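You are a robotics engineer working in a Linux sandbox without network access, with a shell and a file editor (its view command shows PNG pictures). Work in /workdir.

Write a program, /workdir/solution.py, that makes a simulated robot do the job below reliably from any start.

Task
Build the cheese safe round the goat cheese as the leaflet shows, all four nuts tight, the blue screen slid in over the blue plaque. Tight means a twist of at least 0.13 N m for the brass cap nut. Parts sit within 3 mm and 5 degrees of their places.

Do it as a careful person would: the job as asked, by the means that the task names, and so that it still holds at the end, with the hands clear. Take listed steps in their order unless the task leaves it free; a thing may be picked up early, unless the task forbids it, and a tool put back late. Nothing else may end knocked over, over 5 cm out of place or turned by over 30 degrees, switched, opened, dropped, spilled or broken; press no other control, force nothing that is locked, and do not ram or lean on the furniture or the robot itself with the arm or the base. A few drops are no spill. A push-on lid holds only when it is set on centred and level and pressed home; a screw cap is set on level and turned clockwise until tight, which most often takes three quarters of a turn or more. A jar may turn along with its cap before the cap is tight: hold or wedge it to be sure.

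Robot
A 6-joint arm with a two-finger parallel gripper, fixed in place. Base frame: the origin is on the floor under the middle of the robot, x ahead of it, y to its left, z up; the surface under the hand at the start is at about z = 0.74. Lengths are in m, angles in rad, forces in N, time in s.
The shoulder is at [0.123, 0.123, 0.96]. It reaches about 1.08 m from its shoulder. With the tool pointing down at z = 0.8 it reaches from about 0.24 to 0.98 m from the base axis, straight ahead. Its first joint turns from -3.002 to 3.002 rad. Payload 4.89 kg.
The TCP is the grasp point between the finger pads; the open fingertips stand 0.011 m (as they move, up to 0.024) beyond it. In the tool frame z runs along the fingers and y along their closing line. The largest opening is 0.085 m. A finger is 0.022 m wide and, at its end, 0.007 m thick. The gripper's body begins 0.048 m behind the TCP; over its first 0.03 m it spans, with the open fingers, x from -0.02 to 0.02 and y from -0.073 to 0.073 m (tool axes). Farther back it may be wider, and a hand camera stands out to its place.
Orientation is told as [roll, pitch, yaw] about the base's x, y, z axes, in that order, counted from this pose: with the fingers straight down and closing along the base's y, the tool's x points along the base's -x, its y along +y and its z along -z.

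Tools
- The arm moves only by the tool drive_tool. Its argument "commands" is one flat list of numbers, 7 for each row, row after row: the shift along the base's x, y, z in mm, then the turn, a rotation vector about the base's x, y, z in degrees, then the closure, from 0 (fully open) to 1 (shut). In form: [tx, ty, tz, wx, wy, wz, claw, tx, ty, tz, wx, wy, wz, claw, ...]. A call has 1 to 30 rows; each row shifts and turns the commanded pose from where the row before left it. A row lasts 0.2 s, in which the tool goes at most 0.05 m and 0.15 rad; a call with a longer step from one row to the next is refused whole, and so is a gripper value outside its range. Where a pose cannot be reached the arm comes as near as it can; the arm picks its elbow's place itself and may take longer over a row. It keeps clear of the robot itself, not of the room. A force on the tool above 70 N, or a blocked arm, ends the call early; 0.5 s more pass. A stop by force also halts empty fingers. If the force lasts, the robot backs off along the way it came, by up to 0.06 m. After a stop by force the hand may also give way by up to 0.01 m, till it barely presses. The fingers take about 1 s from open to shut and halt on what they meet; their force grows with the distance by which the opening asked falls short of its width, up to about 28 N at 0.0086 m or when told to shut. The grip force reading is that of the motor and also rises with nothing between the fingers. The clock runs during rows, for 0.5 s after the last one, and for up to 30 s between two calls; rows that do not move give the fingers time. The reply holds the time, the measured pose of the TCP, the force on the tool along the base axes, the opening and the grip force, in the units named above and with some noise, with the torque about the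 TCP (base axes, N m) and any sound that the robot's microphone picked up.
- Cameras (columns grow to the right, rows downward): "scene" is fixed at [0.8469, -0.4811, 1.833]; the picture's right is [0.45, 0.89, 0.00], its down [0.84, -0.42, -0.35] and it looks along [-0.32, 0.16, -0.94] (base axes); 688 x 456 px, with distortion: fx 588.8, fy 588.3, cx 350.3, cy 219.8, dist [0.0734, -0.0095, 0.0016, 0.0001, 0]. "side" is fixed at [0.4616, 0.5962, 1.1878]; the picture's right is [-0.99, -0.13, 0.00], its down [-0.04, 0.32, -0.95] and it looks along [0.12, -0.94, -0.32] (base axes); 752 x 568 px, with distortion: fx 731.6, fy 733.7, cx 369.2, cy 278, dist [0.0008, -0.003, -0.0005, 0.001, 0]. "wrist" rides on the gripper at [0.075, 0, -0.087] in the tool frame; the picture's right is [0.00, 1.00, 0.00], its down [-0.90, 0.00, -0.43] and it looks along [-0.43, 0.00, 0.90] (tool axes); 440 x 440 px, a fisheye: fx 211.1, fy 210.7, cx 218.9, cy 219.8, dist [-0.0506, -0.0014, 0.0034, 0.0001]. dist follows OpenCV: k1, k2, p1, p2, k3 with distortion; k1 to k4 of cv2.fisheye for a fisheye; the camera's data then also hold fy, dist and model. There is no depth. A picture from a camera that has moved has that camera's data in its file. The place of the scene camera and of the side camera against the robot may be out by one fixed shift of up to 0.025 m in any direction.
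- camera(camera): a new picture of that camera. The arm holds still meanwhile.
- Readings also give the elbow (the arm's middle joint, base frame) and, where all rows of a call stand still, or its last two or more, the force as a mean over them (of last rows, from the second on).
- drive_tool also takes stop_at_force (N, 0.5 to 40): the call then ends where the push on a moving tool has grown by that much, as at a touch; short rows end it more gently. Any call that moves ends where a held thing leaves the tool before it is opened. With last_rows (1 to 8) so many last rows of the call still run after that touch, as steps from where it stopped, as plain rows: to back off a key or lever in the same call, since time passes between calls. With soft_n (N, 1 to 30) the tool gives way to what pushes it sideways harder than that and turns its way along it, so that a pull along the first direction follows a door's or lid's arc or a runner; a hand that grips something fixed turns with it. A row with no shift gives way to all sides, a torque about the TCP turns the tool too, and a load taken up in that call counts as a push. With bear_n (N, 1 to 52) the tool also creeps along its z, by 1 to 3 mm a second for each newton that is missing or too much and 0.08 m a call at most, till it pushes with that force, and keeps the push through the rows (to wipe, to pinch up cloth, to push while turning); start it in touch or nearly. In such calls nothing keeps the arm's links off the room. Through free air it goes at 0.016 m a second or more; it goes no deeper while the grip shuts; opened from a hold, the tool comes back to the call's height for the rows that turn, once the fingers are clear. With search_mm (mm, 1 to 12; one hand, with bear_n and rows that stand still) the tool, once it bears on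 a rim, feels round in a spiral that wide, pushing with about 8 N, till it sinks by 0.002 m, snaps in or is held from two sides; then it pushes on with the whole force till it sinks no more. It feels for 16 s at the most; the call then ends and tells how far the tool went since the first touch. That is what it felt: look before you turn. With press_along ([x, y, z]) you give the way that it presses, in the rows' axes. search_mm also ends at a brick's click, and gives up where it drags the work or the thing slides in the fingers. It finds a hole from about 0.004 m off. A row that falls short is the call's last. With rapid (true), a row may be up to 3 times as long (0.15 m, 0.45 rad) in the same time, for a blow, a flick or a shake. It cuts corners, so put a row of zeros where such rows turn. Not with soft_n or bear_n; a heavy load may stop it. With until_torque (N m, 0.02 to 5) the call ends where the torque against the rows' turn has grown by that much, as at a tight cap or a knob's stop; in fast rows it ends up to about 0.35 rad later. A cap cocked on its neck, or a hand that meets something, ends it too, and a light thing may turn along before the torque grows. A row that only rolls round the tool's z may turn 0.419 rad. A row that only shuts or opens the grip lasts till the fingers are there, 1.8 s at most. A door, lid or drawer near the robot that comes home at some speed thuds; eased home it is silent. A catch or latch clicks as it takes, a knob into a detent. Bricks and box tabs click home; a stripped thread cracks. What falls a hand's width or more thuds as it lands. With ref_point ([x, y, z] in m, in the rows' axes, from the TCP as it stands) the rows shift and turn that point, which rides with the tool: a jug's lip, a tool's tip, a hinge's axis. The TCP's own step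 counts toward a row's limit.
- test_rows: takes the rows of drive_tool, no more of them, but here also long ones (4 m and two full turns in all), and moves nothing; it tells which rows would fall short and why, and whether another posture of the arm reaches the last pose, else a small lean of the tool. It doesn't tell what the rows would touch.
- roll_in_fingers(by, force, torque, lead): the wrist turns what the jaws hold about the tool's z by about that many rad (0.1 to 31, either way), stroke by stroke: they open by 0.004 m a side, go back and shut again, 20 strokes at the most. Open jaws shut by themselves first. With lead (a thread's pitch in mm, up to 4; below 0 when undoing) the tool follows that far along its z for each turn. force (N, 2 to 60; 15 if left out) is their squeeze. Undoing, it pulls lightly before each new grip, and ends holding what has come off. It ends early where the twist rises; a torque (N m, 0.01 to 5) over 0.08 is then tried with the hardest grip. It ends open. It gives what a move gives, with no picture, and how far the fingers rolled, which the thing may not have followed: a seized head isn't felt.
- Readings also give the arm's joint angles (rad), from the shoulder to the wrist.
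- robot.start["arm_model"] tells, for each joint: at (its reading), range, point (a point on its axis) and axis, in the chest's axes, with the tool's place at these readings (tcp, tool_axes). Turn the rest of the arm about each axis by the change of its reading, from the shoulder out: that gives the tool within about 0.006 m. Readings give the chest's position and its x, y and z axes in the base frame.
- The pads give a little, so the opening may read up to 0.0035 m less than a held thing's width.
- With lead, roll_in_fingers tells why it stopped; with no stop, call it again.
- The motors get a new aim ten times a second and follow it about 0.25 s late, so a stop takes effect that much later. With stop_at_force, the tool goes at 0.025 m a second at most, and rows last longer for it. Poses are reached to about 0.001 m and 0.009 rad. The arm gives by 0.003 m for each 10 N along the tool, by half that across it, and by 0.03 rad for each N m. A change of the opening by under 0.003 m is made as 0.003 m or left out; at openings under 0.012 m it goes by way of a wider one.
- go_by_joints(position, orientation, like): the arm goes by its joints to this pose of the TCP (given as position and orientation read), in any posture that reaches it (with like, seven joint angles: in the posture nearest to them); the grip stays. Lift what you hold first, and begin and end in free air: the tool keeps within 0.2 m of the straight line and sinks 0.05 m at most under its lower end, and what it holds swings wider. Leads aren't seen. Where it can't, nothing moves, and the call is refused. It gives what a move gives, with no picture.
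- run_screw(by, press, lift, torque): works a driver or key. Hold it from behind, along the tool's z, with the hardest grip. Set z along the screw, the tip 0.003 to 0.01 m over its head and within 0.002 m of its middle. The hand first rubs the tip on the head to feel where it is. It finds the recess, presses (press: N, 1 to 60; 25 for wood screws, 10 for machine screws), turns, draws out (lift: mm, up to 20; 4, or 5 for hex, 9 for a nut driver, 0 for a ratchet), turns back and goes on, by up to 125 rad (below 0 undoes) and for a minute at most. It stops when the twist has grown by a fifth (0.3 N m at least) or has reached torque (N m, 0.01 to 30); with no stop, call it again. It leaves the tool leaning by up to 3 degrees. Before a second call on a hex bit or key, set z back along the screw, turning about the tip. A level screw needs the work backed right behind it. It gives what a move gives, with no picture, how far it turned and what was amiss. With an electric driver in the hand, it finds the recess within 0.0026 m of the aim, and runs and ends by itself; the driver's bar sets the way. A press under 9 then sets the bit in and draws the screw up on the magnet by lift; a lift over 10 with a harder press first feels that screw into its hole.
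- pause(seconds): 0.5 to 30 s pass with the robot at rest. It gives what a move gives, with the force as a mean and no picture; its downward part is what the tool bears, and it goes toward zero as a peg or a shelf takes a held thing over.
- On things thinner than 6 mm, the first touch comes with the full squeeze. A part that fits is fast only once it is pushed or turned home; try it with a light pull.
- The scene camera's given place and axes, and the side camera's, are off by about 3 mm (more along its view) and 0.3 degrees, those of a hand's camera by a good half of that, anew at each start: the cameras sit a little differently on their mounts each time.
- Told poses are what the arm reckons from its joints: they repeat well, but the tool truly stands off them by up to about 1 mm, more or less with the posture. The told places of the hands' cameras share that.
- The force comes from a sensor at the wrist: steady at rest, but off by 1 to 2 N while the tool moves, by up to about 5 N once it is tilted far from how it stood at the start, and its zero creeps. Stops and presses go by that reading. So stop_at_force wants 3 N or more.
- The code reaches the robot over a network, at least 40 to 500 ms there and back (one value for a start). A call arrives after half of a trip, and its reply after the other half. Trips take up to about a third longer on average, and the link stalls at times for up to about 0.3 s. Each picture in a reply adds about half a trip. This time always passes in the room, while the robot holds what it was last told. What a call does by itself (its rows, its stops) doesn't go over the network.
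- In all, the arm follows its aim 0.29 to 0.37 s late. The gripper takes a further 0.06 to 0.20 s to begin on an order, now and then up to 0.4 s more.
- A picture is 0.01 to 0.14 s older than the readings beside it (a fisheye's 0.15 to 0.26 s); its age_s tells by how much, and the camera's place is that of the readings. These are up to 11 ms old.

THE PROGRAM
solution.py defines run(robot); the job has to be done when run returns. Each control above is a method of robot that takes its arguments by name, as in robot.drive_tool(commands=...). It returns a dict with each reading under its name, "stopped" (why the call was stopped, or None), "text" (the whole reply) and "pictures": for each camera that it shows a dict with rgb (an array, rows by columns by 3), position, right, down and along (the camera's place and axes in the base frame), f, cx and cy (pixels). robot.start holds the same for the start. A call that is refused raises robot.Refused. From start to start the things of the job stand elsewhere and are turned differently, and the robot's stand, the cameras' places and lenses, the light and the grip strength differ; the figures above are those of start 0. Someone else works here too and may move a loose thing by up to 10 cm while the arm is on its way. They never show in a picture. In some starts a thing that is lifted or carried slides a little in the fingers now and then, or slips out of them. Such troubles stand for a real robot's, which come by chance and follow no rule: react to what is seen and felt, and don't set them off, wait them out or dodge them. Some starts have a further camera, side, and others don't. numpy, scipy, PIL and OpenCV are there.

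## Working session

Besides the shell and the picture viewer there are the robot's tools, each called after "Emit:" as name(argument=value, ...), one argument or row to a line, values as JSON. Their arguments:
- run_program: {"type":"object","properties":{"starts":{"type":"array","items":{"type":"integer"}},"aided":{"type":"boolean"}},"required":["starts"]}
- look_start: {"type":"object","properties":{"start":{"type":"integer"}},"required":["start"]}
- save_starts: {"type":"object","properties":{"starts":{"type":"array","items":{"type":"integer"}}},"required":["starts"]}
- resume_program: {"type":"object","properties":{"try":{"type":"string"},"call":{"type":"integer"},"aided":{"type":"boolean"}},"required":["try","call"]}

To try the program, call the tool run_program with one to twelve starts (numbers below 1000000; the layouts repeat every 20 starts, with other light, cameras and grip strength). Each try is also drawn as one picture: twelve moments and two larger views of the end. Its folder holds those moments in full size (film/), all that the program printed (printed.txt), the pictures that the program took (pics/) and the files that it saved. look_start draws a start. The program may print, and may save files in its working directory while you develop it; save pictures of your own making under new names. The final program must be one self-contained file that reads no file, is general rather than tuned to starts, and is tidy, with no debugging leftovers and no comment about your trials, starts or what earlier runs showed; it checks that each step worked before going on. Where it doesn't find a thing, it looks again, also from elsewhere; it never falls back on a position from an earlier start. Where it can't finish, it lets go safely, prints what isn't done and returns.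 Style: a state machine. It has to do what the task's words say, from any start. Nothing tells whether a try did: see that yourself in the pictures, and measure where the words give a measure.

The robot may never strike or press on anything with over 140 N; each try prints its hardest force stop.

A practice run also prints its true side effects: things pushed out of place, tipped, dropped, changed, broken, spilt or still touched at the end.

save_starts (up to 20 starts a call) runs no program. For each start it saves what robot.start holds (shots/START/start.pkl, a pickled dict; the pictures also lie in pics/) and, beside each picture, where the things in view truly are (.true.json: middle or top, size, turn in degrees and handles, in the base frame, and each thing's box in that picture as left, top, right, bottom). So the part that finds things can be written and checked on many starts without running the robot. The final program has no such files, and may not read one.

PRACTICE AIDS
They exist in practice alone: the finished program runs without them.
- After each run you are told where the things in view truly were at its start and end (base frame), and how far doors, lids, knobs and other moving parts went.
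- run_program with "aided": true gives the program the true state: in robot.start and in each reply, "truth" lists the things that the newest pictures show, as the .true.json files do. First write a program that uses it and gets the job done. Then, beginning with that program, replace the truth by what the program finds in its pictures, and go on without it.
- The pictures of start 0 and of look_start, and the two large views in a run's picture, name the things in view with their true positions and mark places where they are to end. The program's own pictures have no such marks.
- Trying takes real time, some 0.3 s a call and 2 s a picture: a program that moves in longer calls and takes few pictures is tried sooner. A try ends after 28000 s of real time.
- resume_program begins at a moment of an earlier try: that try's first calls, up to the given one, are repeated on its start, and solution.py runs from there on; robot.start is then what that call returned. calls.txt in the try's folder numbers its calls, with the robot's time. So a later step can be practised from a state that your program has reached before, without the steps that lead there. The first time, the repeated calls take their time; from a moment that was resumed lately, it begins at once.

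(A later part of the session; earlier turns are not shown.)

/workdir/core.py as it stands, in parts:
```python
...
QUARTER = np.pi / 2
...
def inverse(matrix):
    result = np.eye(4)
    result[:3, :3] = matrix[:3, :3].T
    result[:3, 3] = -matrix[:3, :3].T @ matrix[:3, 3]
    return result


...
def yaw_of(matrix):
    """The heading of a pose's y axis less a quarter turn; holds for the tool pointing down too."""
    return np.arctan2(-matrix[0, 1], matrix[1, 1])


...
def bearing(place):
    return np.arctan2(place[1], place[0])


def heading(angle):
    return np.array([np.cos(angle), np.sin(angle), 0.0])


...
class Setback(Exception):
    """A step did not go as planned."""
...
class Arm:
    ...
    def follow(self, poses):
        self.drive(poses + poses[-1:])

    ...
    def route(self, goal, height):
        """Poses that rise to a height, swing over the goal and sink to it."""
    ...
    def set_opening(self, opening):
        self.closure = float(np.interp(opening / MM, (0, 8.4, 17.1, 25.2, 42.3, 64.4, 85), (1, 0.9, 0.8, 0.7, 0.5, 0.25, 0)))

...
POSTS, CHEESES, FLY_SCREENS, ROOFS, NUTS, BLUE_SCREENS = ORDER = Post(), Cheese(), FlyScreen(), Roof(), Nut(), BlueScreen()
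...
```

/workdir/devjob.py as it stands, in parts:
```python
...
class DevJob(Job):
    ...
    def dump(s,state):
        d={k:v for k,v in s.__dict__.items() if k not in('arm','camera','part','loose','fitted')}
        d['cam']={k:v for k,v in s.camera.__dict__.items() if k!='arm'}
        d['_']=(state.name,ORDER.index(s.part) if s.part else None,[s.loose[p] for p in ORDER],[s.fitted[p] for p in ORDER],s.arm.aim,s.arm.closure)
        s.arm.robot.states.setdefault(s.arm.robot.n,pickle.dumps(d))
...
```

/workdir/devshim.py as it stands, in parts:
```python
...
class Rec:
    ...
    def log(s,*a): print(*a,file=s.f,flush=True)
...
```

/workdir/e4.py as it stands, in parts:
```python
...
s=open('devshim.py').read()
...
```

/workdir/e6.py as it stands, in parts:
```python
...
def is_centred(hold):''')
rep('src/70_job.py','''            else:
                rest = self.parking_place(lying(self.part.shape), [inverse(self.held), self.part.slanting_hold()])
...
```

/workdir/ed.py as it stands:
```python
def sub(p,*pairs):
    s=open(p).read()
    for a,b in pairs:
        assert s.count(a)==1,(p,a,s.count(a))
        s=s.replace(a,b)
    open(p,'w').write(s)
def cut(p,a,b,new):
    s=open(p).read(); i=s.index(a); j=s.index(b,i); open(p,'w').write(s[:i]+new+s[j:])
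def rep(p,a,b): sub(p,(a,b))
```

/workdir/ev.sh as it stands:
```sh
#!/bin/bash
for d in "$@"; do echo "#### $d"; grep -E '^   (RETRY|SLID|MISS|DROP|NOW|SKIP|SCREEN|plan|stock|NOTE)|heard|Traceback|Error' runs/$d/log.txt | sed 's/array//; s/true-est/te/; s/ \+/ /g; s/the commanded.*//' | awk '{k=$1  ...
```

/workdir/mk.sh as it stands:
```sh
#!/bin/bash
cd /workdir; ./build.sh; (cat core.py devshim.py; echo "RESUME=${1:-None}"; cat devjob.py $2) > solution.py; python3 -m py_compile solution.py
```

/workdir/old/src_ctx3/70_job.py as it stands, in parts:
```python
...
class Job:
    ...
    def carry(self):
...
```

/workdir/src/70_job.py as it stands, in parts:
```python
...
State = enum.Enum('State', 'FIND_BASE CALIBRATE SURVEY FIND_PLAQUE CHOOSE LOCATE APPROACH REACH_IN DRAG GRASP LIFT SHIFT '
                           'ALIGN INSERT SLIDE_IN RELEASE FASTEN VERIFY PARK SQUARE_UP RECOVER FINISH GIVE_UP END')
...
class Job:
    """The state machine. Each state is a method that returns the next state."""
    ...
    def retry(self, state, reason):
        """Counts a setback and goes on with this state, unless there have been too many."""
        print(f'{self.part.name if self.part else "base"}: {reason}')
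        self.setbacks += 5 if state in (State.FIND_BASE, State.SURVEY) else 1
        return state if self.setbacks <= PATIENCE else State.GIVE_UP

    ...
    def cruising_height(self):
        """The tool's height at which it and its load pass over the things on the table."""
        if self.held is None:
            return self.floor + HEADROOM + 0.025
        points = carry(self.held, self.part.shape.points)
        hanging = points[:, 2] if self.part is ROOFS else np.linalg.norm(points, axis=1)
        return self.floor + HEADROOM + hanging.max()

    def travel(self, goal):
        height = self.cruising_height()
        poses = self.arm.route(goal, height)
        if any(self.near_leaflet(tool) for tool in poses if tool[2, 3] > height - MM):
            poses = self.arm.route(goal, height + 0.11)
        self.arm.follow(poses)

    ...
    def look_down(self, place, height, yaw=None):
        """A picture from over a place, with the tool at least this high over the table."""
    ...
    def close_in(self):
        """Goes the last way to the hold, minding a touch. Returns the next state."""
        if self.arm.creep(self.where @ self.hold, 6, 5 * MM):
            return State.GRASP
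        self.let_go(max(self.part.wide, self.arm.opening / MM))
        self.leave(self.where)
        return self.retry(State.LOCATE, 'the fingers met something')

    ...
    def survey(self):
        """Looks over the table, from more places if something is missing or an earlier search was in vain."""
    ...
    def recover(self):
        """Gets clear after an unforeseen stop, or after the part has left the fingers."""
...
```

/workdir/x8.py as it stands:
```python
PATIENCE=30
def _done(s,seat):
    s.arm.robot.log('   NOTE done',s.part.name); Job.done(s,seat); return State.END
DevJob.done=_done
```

```bash
cd /workdir && W=170 ./ev.sh $(ls runs | tail -1); ./mk.sh "('044_start301',243)" x8.py
```

```text
#### 048_start307
 plan post hold x -18 lean -90 None
 RETRY post APPROACH -> LOCATE #148 the fingers met something
 plan post hold x -18 lean -90 None
 RETRY post APPROACH -> LOCATE #155 the fingers met something
 plan post hold x -18 lean -90 None
 NOTE lying te [ 0.2 0.02 -0.18] 90 -88.0 7
 RETRY post LIFT -> PARK #164 it has to be gripped anew
 plan post hold x -13 lean -45 None
 NOTE lying te [-0.22 1.81 -0.18] 90 -135.0 -45
 SLID post LIFT #179 (-1.3 -0.0 1.8 | 0 0 -0) True te (([ 2.34, 0.72, -1.2 ]), 90)
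 RETRY post LIFT -> PARK #179 it has to be gripped anew
 NOTE lying te [ 0.06 0.69 -0.18] 180 135.0 45
 SLID post ALIGN #197 (-0.0 -0.1 3.2 | 0 -0 -0) True te (([ 0.66, -0.51, -0.15]), 180)
 NOTE done post
```

Emit:
resume_program(
  try="044_start301",
  call=243,
  aided=true,
)

```text
start 301: the program ran to its end; ended at 603 s after 4 calls; force stops 0; side effects: none; picture: runs/049_start301/film.png
truly, at the start (base frame, m): cheese safe base middle [0.349, -0.443, 0.817], turned 46.0 degrees; grooved post middle [0.51, -0.504, 0.802], turned 166.0 degrees; grooved post middle [0.552, -0.371, 0.802], turned -170.0 degrees; grooved post middle [0.464, -0.355, 0.802], turned -139.0 degrees; grooved post middle [0.528, -0.427, 0.802], turned -55.0 degrees; fly screen middle [0.664, -0.262, 0.805], turned -38.0 degrees; fly screen middle [0.687, -0.232, 0.805], turned -38.0 degrees; fly screen middle [0.711, -0.202, 0.805], turned -38.0 degrees; blue sliding screen middle [0.734, -0.172, 0.824], turned -38.0 degrees; slotted roof board middle [0.212, -0.676, 0.758], turned -140.0 degrees; dry goat cheese middle [0.101, -0.803, 0.756], turned 118.0 degrees; brass cap nut middle [0.452, -0.566, 0.751], turned -47.0 degrees; brass cap nut middle [0.481, -0.593, 0.751], turned -178.0 degrees; brass cap nut middle [0.378, -0.858, 0.751], turned -69.0 degrees; brass cap nut middle [0.048, -0.635, 0.751], turned 114.0 degrees; leaflet middle [0.63, -0.717, 0.873], turned -141.0 degrees
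truly, at the end (base frame, m): cheese safe base middle [0.349, -0.443, 0.817], turned 46.0 degrees; grooved post middle [0.236, -0.444, 0.816], turned -44.0 degrees; grooved post middle [0.348, -0.33, 0.816], turned -135.0 degrees; grooved post middle [0.462, -0.442, 0.816], turned 136.0 degrees; grooved post middle [0.35, -0.556, 0.816], turned 46.0 degrees; fly screen middle [0.405, -0.386, 0.818], turned -44.0 degrees; fly screen middle [0.293, -0.501, 0.818], turned -44.0 degrees; fly screen middle [0.292, -0.386, 0.818], turned -135.0 degrees; blue sliding screen middle [0.734, -0.172, 0.824], turned -38.0 degrees; slotted roof board middle [0.212, -0.676, 0.758], turned -140.0 degrees; dry goat cheese middle [0.35, -0.442, 0.774], turned 148.0 degrees; brass cap nut middle [0.452, -0.566, 0.751], turned -47.0 degrees; brass cap nut middle [0.481, -0.593, 0.751], turned -178.0 degrees; brass cap nut middle [0.378, -0.858, 0.751], turned -69.0 degrees; brass cap nut middle [0.048, -0.635, 0.751], turned 114.0 degrees
```

```bash
cd /workdir && cat runs/$(ls runs | tail -1)/log.txt | cut -c1-170 | head -30
```

```text
== VERIFY:fly screen call 243 t 597
  #244 drive 8 z 999.7 F [-0.4, -0.5, -1.3] w 18.1 0.0 
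   track #245 0.85 [ 0.48 -0.09  0.  ] true-est [-0.16 -0.48]
   seen fly screen #245 [0.75, 0.73, 0.68, 0.52] (0.1 -0.8 5.6 | 0 -0 -9) true [-0.27 -0.39  1.01]
  #246 drive 6 z 999.3 F [0.1, -0.6, -1.0] w 18.1 0.0 
   track #247 0.93 [ 0.03 -0.34  0.  ] true-est [-0.43 -0.26]
   seen fly screen #247 [1.0, 1.0, 0.97, 0.97] (0.4 -0.5 4.0 | 0 0 -9) true [-0.59 -0.73  1.01]
   NOTE done fly screen
```

```bash
cd /workdir && head -40 runs/048_start307/log.txt | cut -c1-170; cat s2.py; python3 s2.py 3 048_start307:143 048_start307:145 048_start307:150 048_start307:152 048_start307:157 048_start307:159
```

```text
== CHOOSE:post call 141 t 299
== LOCATE:post call 141 t 299
  #142 drive 12 z 964.7 F [-0.3, 0.9, 0.2] w 42.9 0.0 
== APPROACH:post call 143 t 303
   plan post hold x -18 lean -90 None
  #144 drive 18 z 826.1 F [0.0, 0.2, 0.4] w 47.5 0.0 
  #146 drive 11 6 z 779.1 F [-0.3, 0.2, 0.7] w 47.5 0.0 stopped in row 11: touch
  #147 drive 3 z 778.7 F [-0.33, 0.17, 1.56] w 47.9 0.3 
  #148 drive 7 z 818.3 F [0.3, 0.1, -0.1] w 47.5 0.1 
   RETRY post APPROACH -> LOCATE #148 the fingers met something
== LOCATE:post call 148 t 316
  #149 drive 19 z 965.3 F [-0.5, 0.7, -0.1] w 47.5 0.0 
== APPROACH:post call 150 t 321
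   plan post hold x -18 lean -90 None
  #151 drive 19 z 826.2 F [0.0, 0.2, 0.8] w 47.5 0.0 
  #153 drive 11 6 z 778.6 F [-0.5, 0.7, 2.8] w 47.9 0.1 stopped in row 11: touch
  #154 drive 3 z 778.7 F [-0.19, 0.7, 2.27] w 47.5 0.0 
  #155 drive 7 z 818.3 F [-0.1, 0.5, -0.5] w 47.5 0.1 
   RETRY post APPROACH -> LOCATE #155 the fingers met something
== LOCATE:post call 155 t 334
  #156 drive 19 z 964.9 F [-0.1, 0.4, 0.3] w 47.5 0.1 
== APPROACH:post call 157 t 338
   plan post hold x -18 lean -90 None
  #158 drive 19 z 827.1 F [0.2, 0.3, 1.1] w 47.5 0.2 
  #160 drive 11 6 z 774.4 F [-0.2, 0.1, 0.8] w 47.5 0.1 
== GRASP:post call 160 t 347
   NOTE lying true-est [ 0.2   0.02 -0.18] 90 -88.0 7
  #161 drive 3 z 774.5 F [-0.12, 0.12, 0.94] w 30.0 36.4 
== LIFT:post call 162 t 349
  #163 drive 7 z 809.4 F [0.0, 0.4, -1.0] w 30.0 36.6 
   RETRY post LIFT -> PARK #164 it has to be gripped anew
== PARK:post call 164 t 352
  #165 drive 29 z 836.0 F [0.0, 0.2, 0.0] w 30.0 35.6 
  #167 drive 9 z 794.1 F [-0.3, 0.2, -0.1] w 30.0 35.6 
  #168 drive 18 4 z 774.7 F [0.0, 0.3, 0.5] w 30.0 35.6 stopped in row 17: touch
  #169 drive 3 z 774.7 F [0.12, 0.26, 0.49] w 47.9 0.2 
  #170 drive 7 z 814.4 F [0.2, 0.2, -0.6] w 47.9 0.0 
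== LOCATE:post call 170 t 371
  #171 drive 14 z 964.9 F [-0.3, 0.2, 0.0] w 47.9 0.0 
== APPROACH:post call 172 t 375
from dev import *
import sys
ims=[]
for a in sys.argv[2:]:
    r,n=a.split(':'); S=shots(r); k=min(S,key=lambda k:abs(int(k)-int(n))); im=np.ascontiguousarray(S[k]['rgb']).copy()
    cv2.putText(im,f'{r[-3:]}:{k}',(2,14),0,0.5,(255,255,0),1); ims.append(im)
cols=int(sys.argv[1]); sheet(ims,'v/a.png',cols,1500//cols)
```

View /workdir/v/a.png

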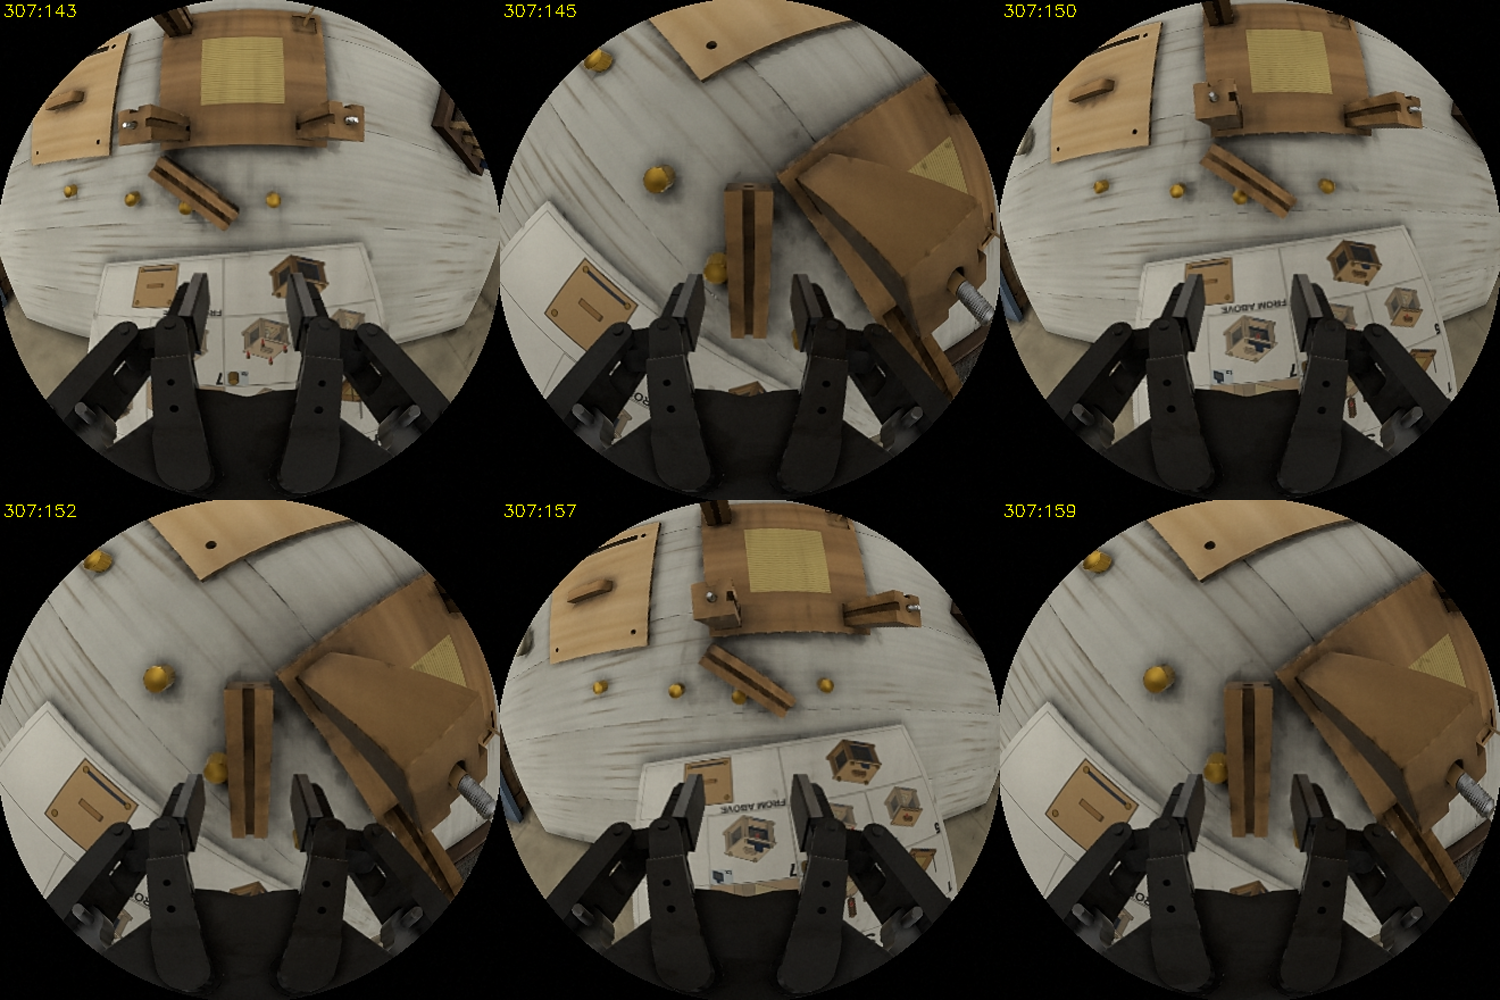

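```bash
cd /workdir && python3 - <<'EOF'
from ed import *
rep('src/70_job.py',"return self.retry(State.LOCATE, 'the fingers met something')","return self.retry(State.SURVEY, 'the fingers met something')")
EOF
cat > x9.py <<'EOF'
PATIENCE=70
def _travel(s,goal):
    R=s.arm.robot
    if not hasattr(s,'nth') and s.base is not None and s.is_oriented:
        s.seed=int(abs(s.base[0,3])*1e6)%100000; s.nth=s.seed%4
    if s.cur=='ALIGN' and s.part is POSTS and len(s.fitted[POSTS])==s.nth and not hasattr(s,'injected'):
        s.injected=True; rng=np.random.default_rng(s.seed)
        poses=s.arm.route(goal,s.cruising_height())
        over=[k for k,p in enumerate(poses) if np.abs((inverse(s.base)@p)[:2,3]).max()<0.15 and k<len(poses)-4]
        if len(over)<3:
            far=goal.copy(); far[:2,3]=carry(s.base,np.r_[rng.uniform(-0.09,0.09,2),0])[:2]; poses=s.arm.route(far,s.cruising_height())
            over=[k for k,p in enumerate(poses) if np.abs((inverse(s.base)@p)[:2,3]).max()<0.15 and k<len(poses)-3] or [len(poses)-4]
        k=max(int(rng.choice(over))-1,0)
        if k>22: s.arm.follow(poses[:k-22]); poses=poses[k-22:]; k=22
        poses=poses[:k+6]
        rows=np.reshape(s.arm.rows(poses),(-1,7)); s.arm.set_opening(0.04); rows[k:,6]=s.arm.closure
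        s.arm.reading=R.drive_tool(commands=rows.ravel().tolist()); s.arm.aim=s.arm.told; R.pause(seconds=1)
        s.dropped=True
        raise Setback('injected drop')
    Job.travel(s,goal)
DevJob.travel=_travel
def _recover(s):
    r=Job.recover(s)
    if getattr(s,'dropped',False):
        R=s.arm.robot; R.tag='DATA'; c=s.base[:3,3]
        for k in range(4):
            side=yaw_of(s.base)+k*QUARTER+0.3
            s.look_down(c+0.08*heading(side),0.25,bearing(c))
        R.log('   NOTE posts',[(np.round(carry(inverse(s.base),x['centre'])*1000).tolist(),x['tilt']) for x in R.truth if x['name']=='grooved post' and (x['tilt']>2 or np.abs(carry(inverse(s.base),x['centre'])[:2]).max()<0.11 and np.abs(np.abs(carry(inverse(s.base),x['centre'])[:2])-0.08).max()>0.004)])
        R.tag='DATA2'; Job.survey(s); s.cur='END'; s.dump(State.CHOOSE)
        return State.END
    return r
DevJob.recover=_recover
EOF
./mk.sh None x9.py
```

```text
(no output)
```

Emit:
run_program(
  starts=[400],
  aided=true,
)

```text
start 400: the program ran to its end; ended at 162 s after 82 calls; force stops 0; side effects: none; picture: runs/050_start400/film.png
truly, at the start (base frame, m): cheese safe base middle [0.534, -0.334, 0.817], turned -126.0 degrees; grooved post middle [0.751, -0.394, 0.802], turned 8.0 degrees; grooved post middle [0.63, -0.18, 0.802], turned -70.0 degrees; grooved post middle [0.849, -0.318, 0.802], turned -121.0 degrees; grooved post middle [0.698, -0.185, 0.802], turned 131.0 degrees; fly screen middle [0.765, -0.085, 0.805], turned -33.0 degrees; fly screen middle [0.785, -0.053, 0.805], turned -33.0 degrees; fly screen middle [0.806, -0.021, 0.805], turned -33.0 degrees; blue sliding screen middle [0.827, 0.011, 0.824], turned -33.0 degrees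; slotted roof board middle [0.38, -0.537, 0.758], turned -136.0 degrees; dry goat cheese middle [0.417, -0.797, 0.756], turned 143.0 degrees; brass cap nut middle [0.264, -0.693, 0.751], turned -140.0 degrees; brass cap nut middle [0.719, -0.459, 0.751], turned 135.0 degrees; brass cap nut middle [0.179, -0.54, 0.751], turned 160.0 degrees; brass cap nut middle [0.604, -0.558, 0.751], turned -9.0 degrees; screen holder middle [0.796, -0.037, 0.756], turned -123.0 degrees
truly, at the end (base frame, m): cheese safe base middle [0.534, -0.334, 0.817], turned -126.0 degrees; grooved post middle [0.751, -0.394, 0.802], turned 8.0 degrees; grooved post middle [0.63, -0.18, 0.802], turned -70.0 degrees; grooved post middle [0.849, -0.318, 0.802], turned -121.0 degrees; grooved post middle [0.541, -0.331, 0.773], turned 104.0 degrees; fly screen middle [0.765, -0.085, 0.805], turned -33.0 degrees; fly screen middle [0.785, -0.053, 0.805], turned -33.0 degrees; fly screen middle [0.806, -0.021, 0.805], turned -33.0 degrees; blue sliding screen middle [0.827, 0.011, 0.824], turned -33.0 degrees; slotted roof board middle [0.38, -0.537, 0.758], turned -136.0 degrees; dry goat cheese middle [0.417, -0.797, 0.756], turned 143.0 degrees; brass cap nut middle [0.264, -0.693, 0.751], turned -140.0 degrees; brass cap nut middle [0.719, -0.459, 0.751], turned 135.0 degrees; brass cap nut middle [0.179, -0.54, 0.751], turned 160.0 degrees; brass cap nut middle [0.604, -0.558, 0.751], turned -9.0 degrees
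```

```bash
cd /workdir && W=200 ./ev.sh $(ls runs | tail -1); cat runs/$(ls runs | tail -1)/printed.txt | tail -5
```

```text
#### 050_start400
 stock [4, 1, 3, 1, 4, 1] True
 RETRY post ALIGN -> RECOVER #47 injected drop
 DROP post from [ 567.13 -427.43 196.23] origin [ 698.72 -184.61] base [ 533.78 -334.91] t 7.2
 NOW [([0.541, -0.331, 0.773], 90)]
 NOTE posts [([-8.0, 3.0, 34.0], 90)]
```

Emit:
run_program(
  starts=[401,402,403,404,405,406,407,408,409,410,411,412],
  aided=true,
)

```text
start 401: the program ran to its end; ended at 330 s after 143 calls; force stops 0; side effects: none; picture: runs/051_start401/film.png
truly, at the start (base frame, m): cheese safe base middle [0.349, -0.443, 0.817], turned 46.0 degrees; grooved post middle [0.51, -0.504, 0.802], turned 166.0 degrees; grooved post middle [0.552, -0.371, 0.802], turned -170.0 degrees; grooved post middle [0.464, -0.355, 0.802], turned -139.0 degrees; grooved post middle [0.528, -0.427, 0.802], turned -55.0 degrees; fly screen middle [0.664, -0.262, 0.805], turned -38.0 degrees; fly screen middle [0.687, -0.232, 0.805], turned -38.0 degrees; fly screen middle [0.711, -0.202, 0.805], turned -38.0 degrees; blue sliding screen middle [0.734, -0.172, 0.824], turned -38.0 degrees; slotted roof board middle [0.212, -0.676, 0.758], turned -140.0 degrees; dry goat cheese middle [0.101, -0.803, 0.756], turned 118.0 degrees; brass cap nut middle [0.452, -0.566, 0.751], turned -47.0 degrees; brass cap nut middle [0.481, -0.593, 0.751], turned -178.0 degrees; brass cap nut middle [0.378, -0.858, 0.751], turned -69.0 degrees; brass cap nut middle [0.048, -0.635, 0.751], turned 114.0 degrees
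truly, at the end (base frame, m): cheese safe base middle [0.349, -0.441, 0.817], turned 46.0 degrees; grooved post middle [0.512, -0.506, 0.802], turned -173.0 degrees; grooved post middle [0.348, -0.328, 0.816], turned -135.0 degrees; grooved post middle [0.461, -0.44, 0.816], turned 135.0 degrees; grooved post middle [0.428, -0.602, 0.761], turned 20.0 degrees; fly screen middle [0.664, -0.262, 0.805], turned -38.0 degrees; fly screen middle [0.687, -0.232, 0.805], turned -38.0 degrees; fly screen middle [0.711, -0.202, 0.805], turned -38.0 degrees; blue sliding screen middle [0.734, -0.172, 0.824], turned -38.0 degrees; slotted roof board middle [0.212, -0.676, 0.758], turned -140.0 degrees; dry goat cheese middle [0.101, -0.803, 0.756], turned 118.0 degrees; brass cap nut middle [0.449, -0.566, 0.751], turned -44.0 degrees; brass cap nut middle [0.484, -0.594, 0.751], turned -173.0 degrees; brass cap nut middle [0.378, -0.858, 0.751], turned -69.0 degrees; brass cap nut middle [0.048, -0.635, 0.751], turned 114.0 degrees

start 402: the program ran to its end; ended at 210 s after 90 calls; force stops 0; side effects: none; picture: runs/051_start402/film.png
truly, at the start (base frame, m): cheese safe base middle [0.448, -0.315, 0.817], turned -38.0 degrees; grooved post middle [0.647, -0.507, 0.802], turned 162.0 degrees; grooved post middle [0.619, -0.213, 0.802], turned 159.0 degrees; grooved post middle [0.671, -0.444, 0.802], turned 56.0 degrees; grooved post middle [0.516, -0.159, 0.802], turned 50.0 degrees; fly screen middle [0.696, -0.154, 0.805], turned -31.0 degrees; fly screen middle [0.716, -0.121, 0.805], turned -31.0 degrees; fly screen middle [0.735, -0.088, 0.805], turned -31.0 degrees; blue sliding screen middle [0.755, -0.056, 0.824], turned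 -31.0 degrees; slotted roof board middle [0.258, -0.547, 0.758], turned -120.0 degrees; dry goat cheese middle [0.134, -0.705, 0.756], turned 38.0 degrees; brass cap nut middle [0.397, -0.733, 0.751], turned -51.0 degrees; brass cap nut middle [0.5, -0.529, 0.751], turned -57.0 degrees; brass cap nut middle [0.083, -0.634, 0.751], turned -117.0 degrees; brass cap nut middle [0.512, -0.64, 0.751], turned 55.0 degrees
truly, at the end (base frame, m): cheese safe base middle [0.448, -0.315, 0.817], turned -38.0 degrees; grooved post middle [0.647, -0.507, 0.802], turned 162.0 degrees; grooved post middle [0.491, -0.171, 0.755], turned -100.0 degrees; grooved post middle [0.671, -0.444, 0.802], turned 56.0 degrees; grooved post middle [0.463, -0.428, 0.816], turned 53.0 degrees; fly screen middle [0.696, -0.154, 0.805], turned -31.0 degrees; fly screen middle [0.716, -0.121, 0.805], turned -31.0 degrees; fly screen middle [0.735, -0.088, 0.805], turned -31.0 degrees; blue sliding screen middle [0.755, -0.056, 0.824], turned -31.0 degrees; slotted roof board middle [0.258, -0.547, 0.758], turned -120.0 degrees; dry goat cheese middle [0.134, -0.705, 0.756], turned 38.0 degrees; brass cap nut middle [0.397, -0.733, 0.751], turned -51.0 degrees; brass cap nut middle [0.5, -0.529, 0.751], turned -57.0 degrees; brass cap nut middle [0.083, -0.634, 0.751], turned -117.0 degrees; brass cap nut middle [0.512, -0.64, 0.751], turned 55.0 degrees

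start 403: the program ran to its end; ended at 272 s after 122 calls; force stops 0; side effects: none; picture: runs/051_start403/film.png
truly, at the start (base frame, m): cheese safe base middle [0.481, -0.003, 0.817], turned -93.0 degrees; grooved post middle [0.673, -0.045, 0.802], turned 141.0 degrees; grooved post middle [0.555, 0.239, 0.802], turned -99.0 degrees; grooved post middle [0.522, 0.173, 0.802], turned -6.0 degrees; grooved post middle [0.696, 0.372, 0.802], turned -70.0 degrees; fly screen middle [0.457, 0.301, 0.805], turned 2.0 degrees; fly screen middle [0.456, 0.339, 0.805], turned 2.0 degrees; fly screen middle [0.455, 0.377, 0.805], turned 2.0 degrees; blue sliding screen middle [0.454, 0.415, 0.824], turned 2.0 degrees; slotted roof board middle [0.406, -0.256, 0.758], turned -179.0 degrees; dry goat cheese middle [0.482, -0.462, 0.756], turned -138.0 degrees; brass cap nut middle [0.613, -0.363, 0.751], turned 114.0 degrees; brass cap nut middle [0.631, -0.095, 0.751], turned -140.0 degrees; brass cap nut middle [0.597, -0.234, 0.751], turned -81.0 degrees; brass cap nut middle [0.671, -0.518, 0.751], turned 127.0 degrees; leaflet middle [0.837, 0.007, 0.873], turned -98.0 degrees
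truly, at the end (base frame, m): cheese safe base middle [0.48, -0.003, 0.817], turned -93.0 degrees; grooved post middle [0.673, -0.045, 0.802], turned 141.0 degrees; grooved post middle [0.565, 0.072, 0.816], turned 177.0 degrees; grooved post middle [0.396, -0.079, 0.816], turned -3.0 degrees; grooved post middle [0.679, 0.067, 0.755], turned -87.0 degrees; fly screen middle [0.457, 0.301, 0.805], turned 2.0 degrees; fly screen middle [0.456, 0.339, 0.805], turned 2.0 degrees; fly screen middle [0.455, 0.377, 0.805], turned 2.0 degrees; blue sliding screen middle [0.454, 0.415, 0.824], turned 2.0 degrees; slotted roof board middle [0.406, -0.256, 0.758], turned -179.0 degrees; dry goat cheese middle [0.482, -0.462, 0.756], turned -138.0 degrees; brass cap nut middle [0.613, -0.363, 0.751], turned 114.0 degrees; brass cap nut middle [0.631, -0.095, 0.751], turned -140.0 degrees; brass cap nut middle [0.597, -0.234, 0.751], turned -81.0 degrees; brass cap nut middle [0.671, -0.518, 0.751], turned 127.0 degrees

start 404: the program ran to its end; ended at 257 s after 121 calls; force stops 0; side effects: none; picture: runs/051_start404/film.png
truly, at the start (base frame, m): cheese safe base middle [0.428, -0.361, 0.817], turned 47.0 degrees; grooved post middle [0.533, -0.243, 0.802], turned -144.0 degrees; grooved post middle [0.867, -0.093, 0.802], turned 104.0 degrees; grooved post middle [0.71, -0.386, 0.802], turned -96.0 degrees; grooved post middle [0.549, -0.501, 0.802], turned -4.0 degrees; fly screen middle [0.598, -0.168, 0.805], turned -36.0 degrees; fly screen middle [0.62, -0.137, 0.805], turned -36.0 degrees; fly screen middle [0.642, -0.106, 0.805], turned -36.0 degrees; blue sliding screen middle [0.665, -0.075, 0.824], turned -36.0 degrees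; slotted roof board middle [0.201, -0.518, 0.758], turned -137.0 degrees; dry goat cheese middle [0.272, -0.695, 0.756], turned -97.0 degrees; brass cap nut middle [0.389, -0.535, 0.751], turned 19.0 degrees; brass cap nut middle [0.479, -0.525, 0.751], turned -46.0 degrees; brass cap nut middle [0.489, -0.601, 0.751], turned 146.0 degrees; brass cap nut middle [0.098, -0.755, 0.751], turned 131.0 degrees; screen holder middle [0.631, -0.121, 0.756], turned -126.0 degrees
truly, at the end (base frame, m): cheese safe base middle [0.427, -0.361, 0.817], turned 48.0 degrees; grooved post middle [0.422, -0.248, 0.816], turned -133.0 degrees; grooved post middle [0.432, -0.474, 0.816], turned 47.0 degrees; grooved post middle [0.665, -0.372, 0.755], turned 85.0 degrees; grooved post middle [0.549, -0.501, 0.802], turned -4.0 degrees; fly screen middle [0.598, -0.168, 0.805], turned -36.0 degrees; fly screen middle [0.62, -0.137, 0.805], turned -36.0 degrees; fly screen middle [0.642, -0.106, 0.805], turned -36.0 degrees; blue sliding screen middle [0.665, -0.075, 0.824], turned -36.0 degrees; slotted roof board middle [0.201, -0.518, 0.758], turned -137.0 degrees; dry goat cheese middle [0.272, -0.695, 0.756], turned -97.0 degrees; brass cap nut middle [0.389, -0.535, 0.751], turned 19.0 degrees; brass cap nut middle [0.479, -0.525, 0.751], turned -46.0 degrees; brass cap nut middle [0.489, -0.601, 0.751], turned 146.0 degrees; brass cap nut middle [0.098, -0.755, 0.751], turned 131.0 degrees

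start 405: the program ran to its end; ended at 337 s after 152 calls; force stops 0; side effects: none; picture: runs/051_start405/film.png
truly, at the start (base frame, m): cheese safe base middle [0.507, -0.387, 0.817], turned 131.0 degrees; grooved post middle [0.631, -0.29, 0.802], turned 116.0 degrees; grooved post middle [0.669, -0.499, 0.802], turned -132.0 degrees; grooved post middle [0.883, -0.216, 0.802], turned 47.0 degrees; grooved post middle [0.708, -0.295, 0.802], turned 80.0 degrees; fly screen middle [0.698, -0.16, 0.805], turned -21.0 degrees; fly screen middle [0.711, -0.124, 0.805], turned -21.0 degrees; fly screen middle [0.725, -0.089, 0.805], turned -21.0 degrees; blue sliding screen middle [0.738, -0.053, 0.824], turned -21.0 degrees; slotted roof board middle [0.352, -0.585, 0.758], turned -134.0 degrees; dry goat cheese middle [0.122, -0.713, 0.756], turned 175.0 degrees; brass cap nut middle [0.344, -0.301, 0.751], turned -90.0 degrees; brass cap nut middle [0.556, -0.605, 0.751], turned 113.0 degrees; brass cap nut middle [0.212, -0.524, 0.751], turned -26.0 degrees; brass cap nut middle [0.463, -0.667, 0.751], turned -50.0 degrees; leaflet middle [0.769, -0.591, 0.873], turned -134.0 degrees
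truly, at the end (base frame, m): cheese safe base middle [0.507, -0.388, 0.817], turned 131.0 degrees; grooved post middle [0.498, -0.501, 0.816], turned 40.0 degrees; grooved post middle [0.683, -0.396, 0.755], turned 172.0 degrees; grooved post middle [0.883, -0.216, 0.802], turned 47.0 degrees; grooved post middle [0.62, -0.396, 0.816], turned 131.0 degrees; fly screen middle [0.698, -0.16, 0.805], turned -21.0 degrees; fly screen middle [0.711, -0.124, 0.805], turned -21.0 degrees; fly screen middle [0.725, -0.089, 0.805], turned -21.0 degrees; blue sliding screen middle [0.738, -0.053, 0.824], turned -21.0 degrees; slotted roof board middle [0.352, -0.585, 0.758], turned -134.0 degrees; dry goat cheese middle [0.122, -0.713, 0.756], turned 175.0 degrees; brass cap nut middle [0.344, -0.301, 0.751], turned -90.0 degrees; brass cap nut middle [0.556, -0.605, 0.751], turned 113.0 degrees; brass cap nut middle [0.212, -0.524, 0.751], turned -26.0 degrees; brass cap nut middle [0.463, -0.667, 0.751], turned -50.0 degrees

start 406: the program ran to its end; ended at 205 s after 100 calls; force stops 0; side effects: none; picture: runs/051_start406/film.png
truly, at the start (base frame, m): cheese safe base middle [0.337, -0.4, 0.817], turned -62.0 degrees; grooved post middle [0.402, -0.223, 0.802], turned 26.0 degrees; grooved post middle [0.644, -0.331, 0.802], turned -149.0 degrees; grooved post middle [0.492, -0.303, 0.802], turned 73.0 degrees; grooved post middle [0.617, -0.403, 0.802], turned -124.0 degrees; fly screen middle [0.568, -0.238, 0.805], turned -46.0 degrees; fly screen middle [0.595, -0.212, 0.805], turned -46.0 degrees; fly screen middle [0.622, -0.185, 0.805], turned -46.0 degrees; blue sliding screen middle [0.65, -0.159, 0.824], turned -46.0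 degrees; slotted roof board middle [0.173, -0.625, 0.758], turned 137.0 degrees; dry goat cheese middle [0.289, -0.896, 0.756], turned 160.0 degrees; brass cap nut middle [0.472, -0.614, 0.751], turned -65.0 degrees; brass cap nut middle [0.565, -0.482, 0.751], turned 140.0 degrees; brass cap nut middle [0.364, -0.678, 0.751], turned 145.0 degrees; brass cap nut middle [0.043, -0.733, 0.751], turned -27.0 degrees; screen holder middle [0.609, -0.198, 0.756], turned -136.0 degrees
truly, at the end (base frame, m): cheese safe base middle [0.337, -0.4, 0.817], turned -62.0 degrees; grooved post middle [0.229, -0.367, 0.816], turned -62.0 degrees; grooved post middle [0.462, -0.562, 0.755], turned -77.0 degrees; grooved post middle [0.304, -0.508, 0.816], turned 28.0 degrees; grooved post middle [0.617, -0.403, 0.802], turned -124.0 degrees; fly screen middle [0.568, -0.238, 0.805], turned -46.0 degrees; fly screen middle [0.595, -0.212, 0.805], turned -46.0 degrees; fly screen middle [0.622, -0.185, 0.805], turned -46.0 degrees; blue sliding screen middle [0.65, -0.159, 0.824], turned -46.0 degrees; slotted roof board middle [0.173, -0.625, 0.758], turned 137.0 degrees; dry goat cheese middle [0.289, -0.896, 0.756], turned 160.0 degrees; brass cap nut middle [0.472, -0.614, 0.751], turned -65.0 degrees; brass cap nut middle [0.565, -0.482, 0.751], turned 140.0 degrees; brass cap nut middle [0.364, -0.678, 0.751], turned 145.0 degrees; brass cap nut middle [0.043, -0.733, 0.751], turned -27.0 degrees

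start 407: the program ran to its end; ended at 152 s after 72 calls; force stops 0; side effects: none; picture: runs/051_start407/film.png
truly, at the start (base frame, m): cheese safe base middle [0.492, -0.486, 0.817], turned -133.0 degrees; grooved post middle [0.791, -0.462, 0.802], turned 154.0 degrees; grooved post middle [0.608, -0.3, 0.802], turned -72.0 degrees; grooved post middle [0.618, -0.62, 0.802], turned 125.0 degrees; grooved post middle [0.662, -0.376, 0.802], turned 70.0 degrees; fly screen middle [0.706, -0.211, 0.805], turned -66.0 degrees; fly screen middle [0.74, -0.196, 0.805], turned -66.0 degrees; fly screen middle [0.775, -0.18, 0.805], turned -66.0 degrees; blue sliding screen middle [0.81, -0.165, 0.824], turned -66.0 degrees; slotted roof board middle [0.287, -0.676, 0.758], turned -141.0 degrees; dry goat cheese middle [0.158, -0.831, 0.756], turned 121.0 degrees; brass cap nut middle [0.644, -0.58, 0.751], turned -121.0 degrees; brass cap nut middle [0.57, -0.657, 0.751], turned 98.0 degrees; brass cap nut middle [0.398, -0.785, 0.751], turned 44.0 degrees; brass cap nut middle [0.503, -0.714, 0.751], turned 31.0 degrees
truly, at the end (base frame, m): cheese safe base middle [0.492, -0.486, 0.817], turned -133.0 degrees; grooved post middle [0.791, -0.462, 0.802], turned 154.0 degrees; grooved post middle [0.682, -0.345, 0.755], turned 46.0 degrees; grooved post middle [0.618, -0.62, 0.802], turned 125.0 degrees; grooved post middle [0.495, -0.599, 0.816], turned 47.0 degrees; fly screen middle [0.706, -0.211, 0.805], turned -66.0 degrees; fly screen middle [0.741, -0.196, 0.805], turned -66.0 degrees; fly screen middle [0.775, -0.18, 0.805], turned -66.0 degrees; blue sliding screen middle [0.81, -0.165, 0.824], turned -66.0 degrees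; slotted roof board middle [0.287, -0.676, 0.758], turned -141.0 degrees; dry goat cheese middle [0.158, -0.831, 0.756], turned 121.0 degrees; brass cap nut middle [0.644, -0.58, 0.751], turned -121.0 degrees; brass cap nut middle [0.57, -0.657, 0.751], turned 98.0 degrees; brass cap nut middle [0.398, -0.785, 0.751], turned 44.0 degrees; brass cap nut middle [0.503, -0.714, 0.751], turned 31.0 degrees

start 408: the program ran to its end; ended at 156 s after 72 calls; force stops 0; side effects: none; picture: runs/051_start408/film.png
truly, at the start (base frame, m): cheese safe base middle [0.432, 0.106, 0.817], turned -97.0 degrees; grooved post middle [0.362, -0.064, 0.802], turned 83.0 degrees; grooved post middle [0.611, 0.184, 0.802], turned 41.0 degrees; grooved post middle [0.641, 0.039, 0.802], turned -51.0 degrees; grooved post middle [0.456, 0.493, 0.802], turned -129.0 degrees; fly screen middle [0.547, 0.301, 0.805], turned -11.0 degrees; fly screen middle [0.554, 0.339, 0.805], turned -11.0 degrees; fly screen middle [0.561, 0.376, 0.805], turned -11.0 degrees; blue sliding screen middle [0.568, 0.413, 0.824], turned -11.0 degrees; slotted roof board middle [0.424, -0.264, 0.758], turned -84.0 degrees; dry goat cheese middle [0.383, -0.469, 0.756], turned 46.0 degrees; brass cap nut middle [0.643, -0.443, 0.751], turned -124.0 degrees; brass cap nut middle [0.508, -0.07, 0.751], turned -10.0 degrees; brass cap nut middle [0.563, -0.258, 0.751], turned 91.0 degrees; brass cap nut middle [0.608, -0.282, 0.751], turned 149.0 degrees; leaflet middle [0.834, -0.045, 0.873], turned -95.0 degrees
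truly, at the end (base frame, m): cheese safe base middle [0.432, 0.106, 0.817], turned -97.0 degrees; grooved post middle [0.362, -0.064, 0.802], turned 83.0 degrees; grooved post middle [0.595, 0.17, 0.802], turned 34.0 degrees; grooved post middle [0.641, 0.039, 0.802], turned -51.0 degrees; grooved post middle [0.521, 0.176, 0.816], turned 173.0 degrees; fly screen middle [0.547, 0.301, 0.805], turned -11.0 degrees; fly screen middle [0.554, 0.339, 0.805], turned -11.0 degrees; fly screen middle [0.561, 0.376, 0.805], turned -11.0 degrees; blue sliding screen middle [0.568, 0.413, 0.824], turned -11.0 degrees; slotted roof board middle [0.424, -0.264, 0.758], turned -84.0 degrees; dry goat cheese middle [0.383, -0.469, 0.756], turned 46.0 degrees; brass cap nut middle [0.643, -0.443, 0.751], turned -124.0 degrees; brass cap nut middle [0.508, -0.07, 0.751], turned -10.0 degrees; brass cap nut middle [0.563, -0.258, 0.751], turned 91.0 degrees; brass cap nut middle [0.608, -0.282, 0.751], turned 149.0 degrees; leaflet middle [0.834, -0.045, 0.873], turned -95.0 degrees

start 409: the program ran to its end; ended at 338 s after 137 calls; force stops 0; side effects: none; picture: runs/051_start409/film.png
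truly, at the start (base frame, m): cheese safe base middle [0.511, -0.375, 0.817], turned -147.0 degrees; grooved post middle [0.615, -0.5, 0.802], turned 15.0 degrees; grooved post middle [0.873, -0.243, 0.802], turned 149.0 degrees; grooved post middle [0.791, -0.326, 0.802], turned 5.0 degrees; grooved post middle [0.577, -0.156, 0.802], turned -151.0 degrees; fly screen middle [0.724, -0.115, 0.805], turned -23.0 degrees; fly screen middle [0.738, -0.08, 0.805], turned -23.0 degrees; fly screen middle [0.753, -0.045, 0.805], turned -23.0 degrees; blue sliding screen middle [0.768, -0.01, 0.824], turned -23.0 degrees; slotted roof board middle [0.326, -0.553, 0.758], turned -130.0 degrees; dry goat cheese middle [0.079, -0.676, 0.756], turned 75.0 degrees; brass cap nut middle [0.668, -0.473, 0.751], turned -103.0 degrees; brass cap nut middle [0.294, -0.752, 0.751], turned -170.0 degrees; brass cap nut middle [0.465, -0.734, 0.751], turned 98.0 degrees; brass cap nut middle [0.154, -0.609, 0.751], turned -30.0 degrees
truly, at the end (base frame, m): cheese safe base middle [0.509, -0.374, 0.817], turned -148.0 degrees; grooved post middle [0.524, -0.566, 0.755], turned -40.0 degrees; grooved post middle [0.873, -0.243, 0.802], turned 149.0 degrees; grooved post middle [0.399, -0.349, 0.816], turned -57.0 degrees; grooved post middle [0.534, -0.263, 0.816], turned -148.0 degrees; fly screen middle [0.724, -0.115, 0.805], turned -23.0 degrees; fly screen middle [0.738, -0.08, 0.805], turned -23.0 degrees; fly screen middle [0.753, -0.045, 0.805], turned -23.0 degrees; blue sliding screen middle [0.768, -0.01, 0.824], turned -23.0 degrees; slotted roof board middle [0.326, -0.553, 0.758], turned -130.0 degrees; dry goat cheese middle [0.079, -0.676, 0.756], turned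 75.0 degrees; brass cap nut middle [0.668, -0.473, 0.751], turned -103.0 degrees; brass cap nut middle [0.294, -0.752, 0.751], turned -170.0 degrees; brass cap nut middle [0.465, -0.734, 0.751], turned 98.0 degrees; brass cap nut middle [0.154, -0.609, 0.751], turned -30.0 degrees

start 410: the program ran to its end; ended at 155 s after 73 calls; force stops 0; side effects: none; picture: runs/051_start410/film.png
truly, at the start (base frame, m): cheese safe base middle [0.423, 0.179, 0.817], turned 83.0 degrees; grooved post middle [0.423, 0.476, 0.802], turned 125.0 degrees; grooved post middle [0.519, 0.417, 0.802], turned -81.0 degrees; grooved post middle [0.606, 0.142, 0.802], turned 151.0 degrees; grooved post middle [0.351, 0.381, 0.802], turned -3.0 degrees; fly screen middle [0.601, 0.481, 0.805], turned -6.0 degrees; fly screen middle [0.605, 0.519, 0.805], turned -6.0 degrees; fly screen middle [0.609, 0.557, 0.805], turned -6.0 degrees; blue sliding screen middle [0.613, 0.594, 0.824], turned -6.0 degrees; slotted roof board middle [0.417, -0.07, 0.758], turned -82.0 degrees; dry goat cheese middle [0.39, -0.323, 0.756], turned -139.0 degrees; brass cap nut middle [0.621, 0.016, 0.751], turned 42.0 degrees; brass cap nut middle [0.747, -0.217, 0.751], turned -132.0 degrees; brass cap nut middle [0.549, -0.311, 0.751], turned 31.0 degrees; brass cap nut middle [0.578, 0.082, 0.751], turned -39.0 degrees; leaflet middle [0.817, 0.072, 0.873], turned -101.0 degrees
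truly, at the end (base frame, m): cheese safe base middle [0.423, 0.179, 0.817], turned 83.0 degrees; grooved post middle [0.423, 0.476, 0.802], turned 125.0 degrees; grooved post middle [0.459, 0.454, 0.755], turned 160.0 degrees; grooved post middle [0.606, 0.142, 0.802], turned 151.0 degrees; grooved post middle [0.351, 0.381, 0.802], turned -3.0 degrees; fly screen middle [0.601, 0.481, 0.805], turned -6.0 degrees; fly screen middle [0.605, 0.519, 0.805], turned -6.0 degrees; fly screen middle [0.609, 0.557, 0.805], turned -6.0 degrees; blue sliding screen middle [0.613, 0.594, 0.824], turned -6.0 degrees; slotted roof board middle [0.417, -0.07, 0.758], turned -82.0 degrees; dry goat cheese middle [0.39, -0.323, 0.756], turned -139.0 degrees; brass cap nut middle [0.621, 0.016, 0.751], turned 42.0 degrees; brass cap nut middle [0.747, -0.217, 0.751], turned -132.0 degrees; brass cap nut middle [0.549, -0.311, 0.751], turned 31.0 degrees; brass cap nut middle [0.578, 0.082, 0.751], turned -39.0 degrees; leaflet middle [0.817, 0.072, 0.873], turned -101.0 degrees

start 411: the program ran to its end; ended at 279 s after 119 calls; force stops 0; side effects: none; picture: runs/051_start411/film.png
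truly, at the start (base frame, m): cheese safe base middle [0.522, -0.341, 0.817], turned -147.0 degrees; grooved post middle [0.86, -0.039, 0.802], turned 25.0 degrees; grooved post middle [0.807, 0.028, 0.802], turned -44.0 degrees; grooved post middle [0.614, -0.158, 0.802], turned -26.0 degrees; grooved post middle [0.755, -0.204, 0.802], turned -150.0 degrees; fly screen middle [0.671, -0.108, 0.805], turned -46.0 degrees; fly screen middle [0.698, -0.081, 0.805], turned -46.0 degrees; fly screen middle [0.726, -0.055, 0.805], turned -46.0 degrees; blue sliding screen middle [0.753, -0.029, 0.824], turned -46.0 degrees; slotted roof board middle [0.324, -0.614, 0.758], turned -138.0 degrees; dry goat cheese middle [0.14, -0.708, 0.756], turned 107.0 degrees; brass cap nut middle [0.546, -0.61, 0.751], turned 134.0 degrees; brass cap nut middle [0.569, -0.555, 0.751], turned -49.0 degrees; brass cap nut middle [0.472, -0.537, 0.751], turned 60.0 degrees; brass cap nut middle [0.189, -0.497, 0.751], turned 65.0 degrees; screen holder middle [0.712, -0.068, 0.756], turned -136.0 degrees
truly, at the end (base frame, m): cheese safe base middle [0.521, -0.34, 0.817], turned -147.0 degrees; grooved post middle [0.86, -0.039, 0.802], turned 25.0 degrees; grooved post middle [0.545, -0.23, 0.816], turned -148.0 degrees; grooved post middle [0.41, -0.315, 0.816], turned -58.0 degrees; grooved post middle [0.684, -0.227, 0.755], turned 122.0 degrees; fly screen middle [0.671, -0.108, 0.805], turned -46.0 degrees; fly screen middle [0.698, -0.081, 0.805], turned -46.0 degrees; fly screen middle [0.726, -0.055, 0.805], turned -46.0 degrees; blue sliding screen middle [0.753, -0.029, 0.824], turned -46.0 degrees; slotted roof board middle [0.324, -0.614, 0.758], turned -138.0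 degrees; dry goat cheese middle [0.14, -0.708, 0.756], turned 107.0 degrees; brass cap nut middle [0.546, -0.61, 0.751], turned 134.0 degrees; brass cap nut middle [0.569, -0.555, 0.751], turned -49.0 degrees; brass cap nut middle [0.472, -0.537, 0.751], turned 60.0 degrees; brass cap nut middle [0.189, -0.497, 0.751], turned 65.0 degrees

start 412: the program ran to its end; ended at 120 s after 59 calls; force stops 0; side effects: none; picture: runs/051_start412/film.png
truly, at the start (base frame, m): cheese safe base middle [0.412, -0.505, 0.817], turned 133.0 degrees; grooved post middle [0.329, -0.321, 0.802], turned -74.0 degrees; grooved post middle [0.449, -0.262, 0.802], turned -52.0 degrees; grooved post middle [0.243, -0.388, 0.802], turned 10.0 degrees; grooved post middle [0.638, -0.414, 0.802], turned -165.0 degrees; fly screen middle [0.575, -0.193, 0.805], turned -56.0 degrees; fly screen middle [0.607, -0.172, 0.805], turned -56.0 degrees; fly screen middle [0.638, -0.151, 0.805], turned -56.0 degrees; blue sliding screen middle [0.67, -0.129, 0.824], turned -56.0 degrees; slotted roof board middle [0.173, -0.616, 0.758], turned 46.0 degrees; dry goat cheese middle [0.017, -0.732, 0.756], turned 20.0 degrees; brass cap nut middle [0.521, -0.369, 0.751], turned 82.0 degrees; brass cap nut middle [0.147, -0.809, 0.751], turned -174.0 degrees; brass cap nut middle [0.024, -0.569, 0.751], turned 3.0 degrees; brass cap nut middle [0.086, -0.851, 0.751], turned 61.0 degrees; screen holder middle [0.622, -0.161, 0.756], turned -146.0 degrees
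truly, at the end (base frame, m): cheese safe base middle [0.412, -0.505, 0.817], turned 133.0 degrees; grooved post middle [0.329, -0.321, 0.802], turned -74.0 degrees; grooved post middle [0.448, -0.292, 0.755], turned -28.0 degrees; grooved post middle [0.243, -0.388, 0.802], turned 10.0 degrees; grooved post middle [0.638, -0.414, 0.802], turned -165.0 degrees; fly screen middle [0.575, -0.193, 0.805], turned -56.0 degrees; fly screen middle [0.607, -0.172, 0.805], turned -56.0 degrees; fly screen middle [0.638, -0.151, 0.805], turned -56.0 degrees; blue sliding screen middle [0.67, -0.129, 0.824], turned -56.0 degrees; slotted roof board middle [0.173, -0.616, 0.758], turned 46.0 degrees; dry goat cheese middle [0.017, -0.732, 0.756], turned 20.0 degrees; brass cap nut middle [0.521, -0.369, 0.751], turned 82.0 degrees; brass cap nut middle [0.147, -0.809, 0.751], turned -174.0 degrees; brass cap nut middle [0.024, -0.569, 0.751], turned 3.0 degrees; brass cap nut middle [0.086, -0.851, 0.751], turned 61.0 degrees
```

```bash
cd /workdir; for d in $(ls runs | grep '^051'); do echo -n "$d "; grep "NOTE posts" runs/$d/log.txt; done
```

```text
051_start401    NOTE posts [([-59.0, -169.0, 22.0], 90)]
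051_start402    NOTE posts [([-55.0, 140.0, 16.0], 90)]
051_start403    NOTE posts [([-81.0, 194.0, 16.0], 90)]
051_start404    NOTE posts [([152.0, -184.0, 16.0], 90)]
051_start405    NOTE posts [([-121.0, -128.0, 16.0], 90)]
051_start406    NOTE posts [([202.0, 35.0, 16.0], 90)]
051_start407    NOTE posts [([-233.0, 42.0, 16.0], 90)]
051_start408    NOTE posts []
051_start409    NOTE posts [([90.0, 170.0, 16.0], 90)]
051_start410    NOTE posts [([278.0, 0.0, 14.0], 90)]
051_start411    NOTE posts [([-198.0, -8.0, 15.0], 90)]
051_start412    NOTE posts [([133.0, -172.0, 16.0], 90)]
```

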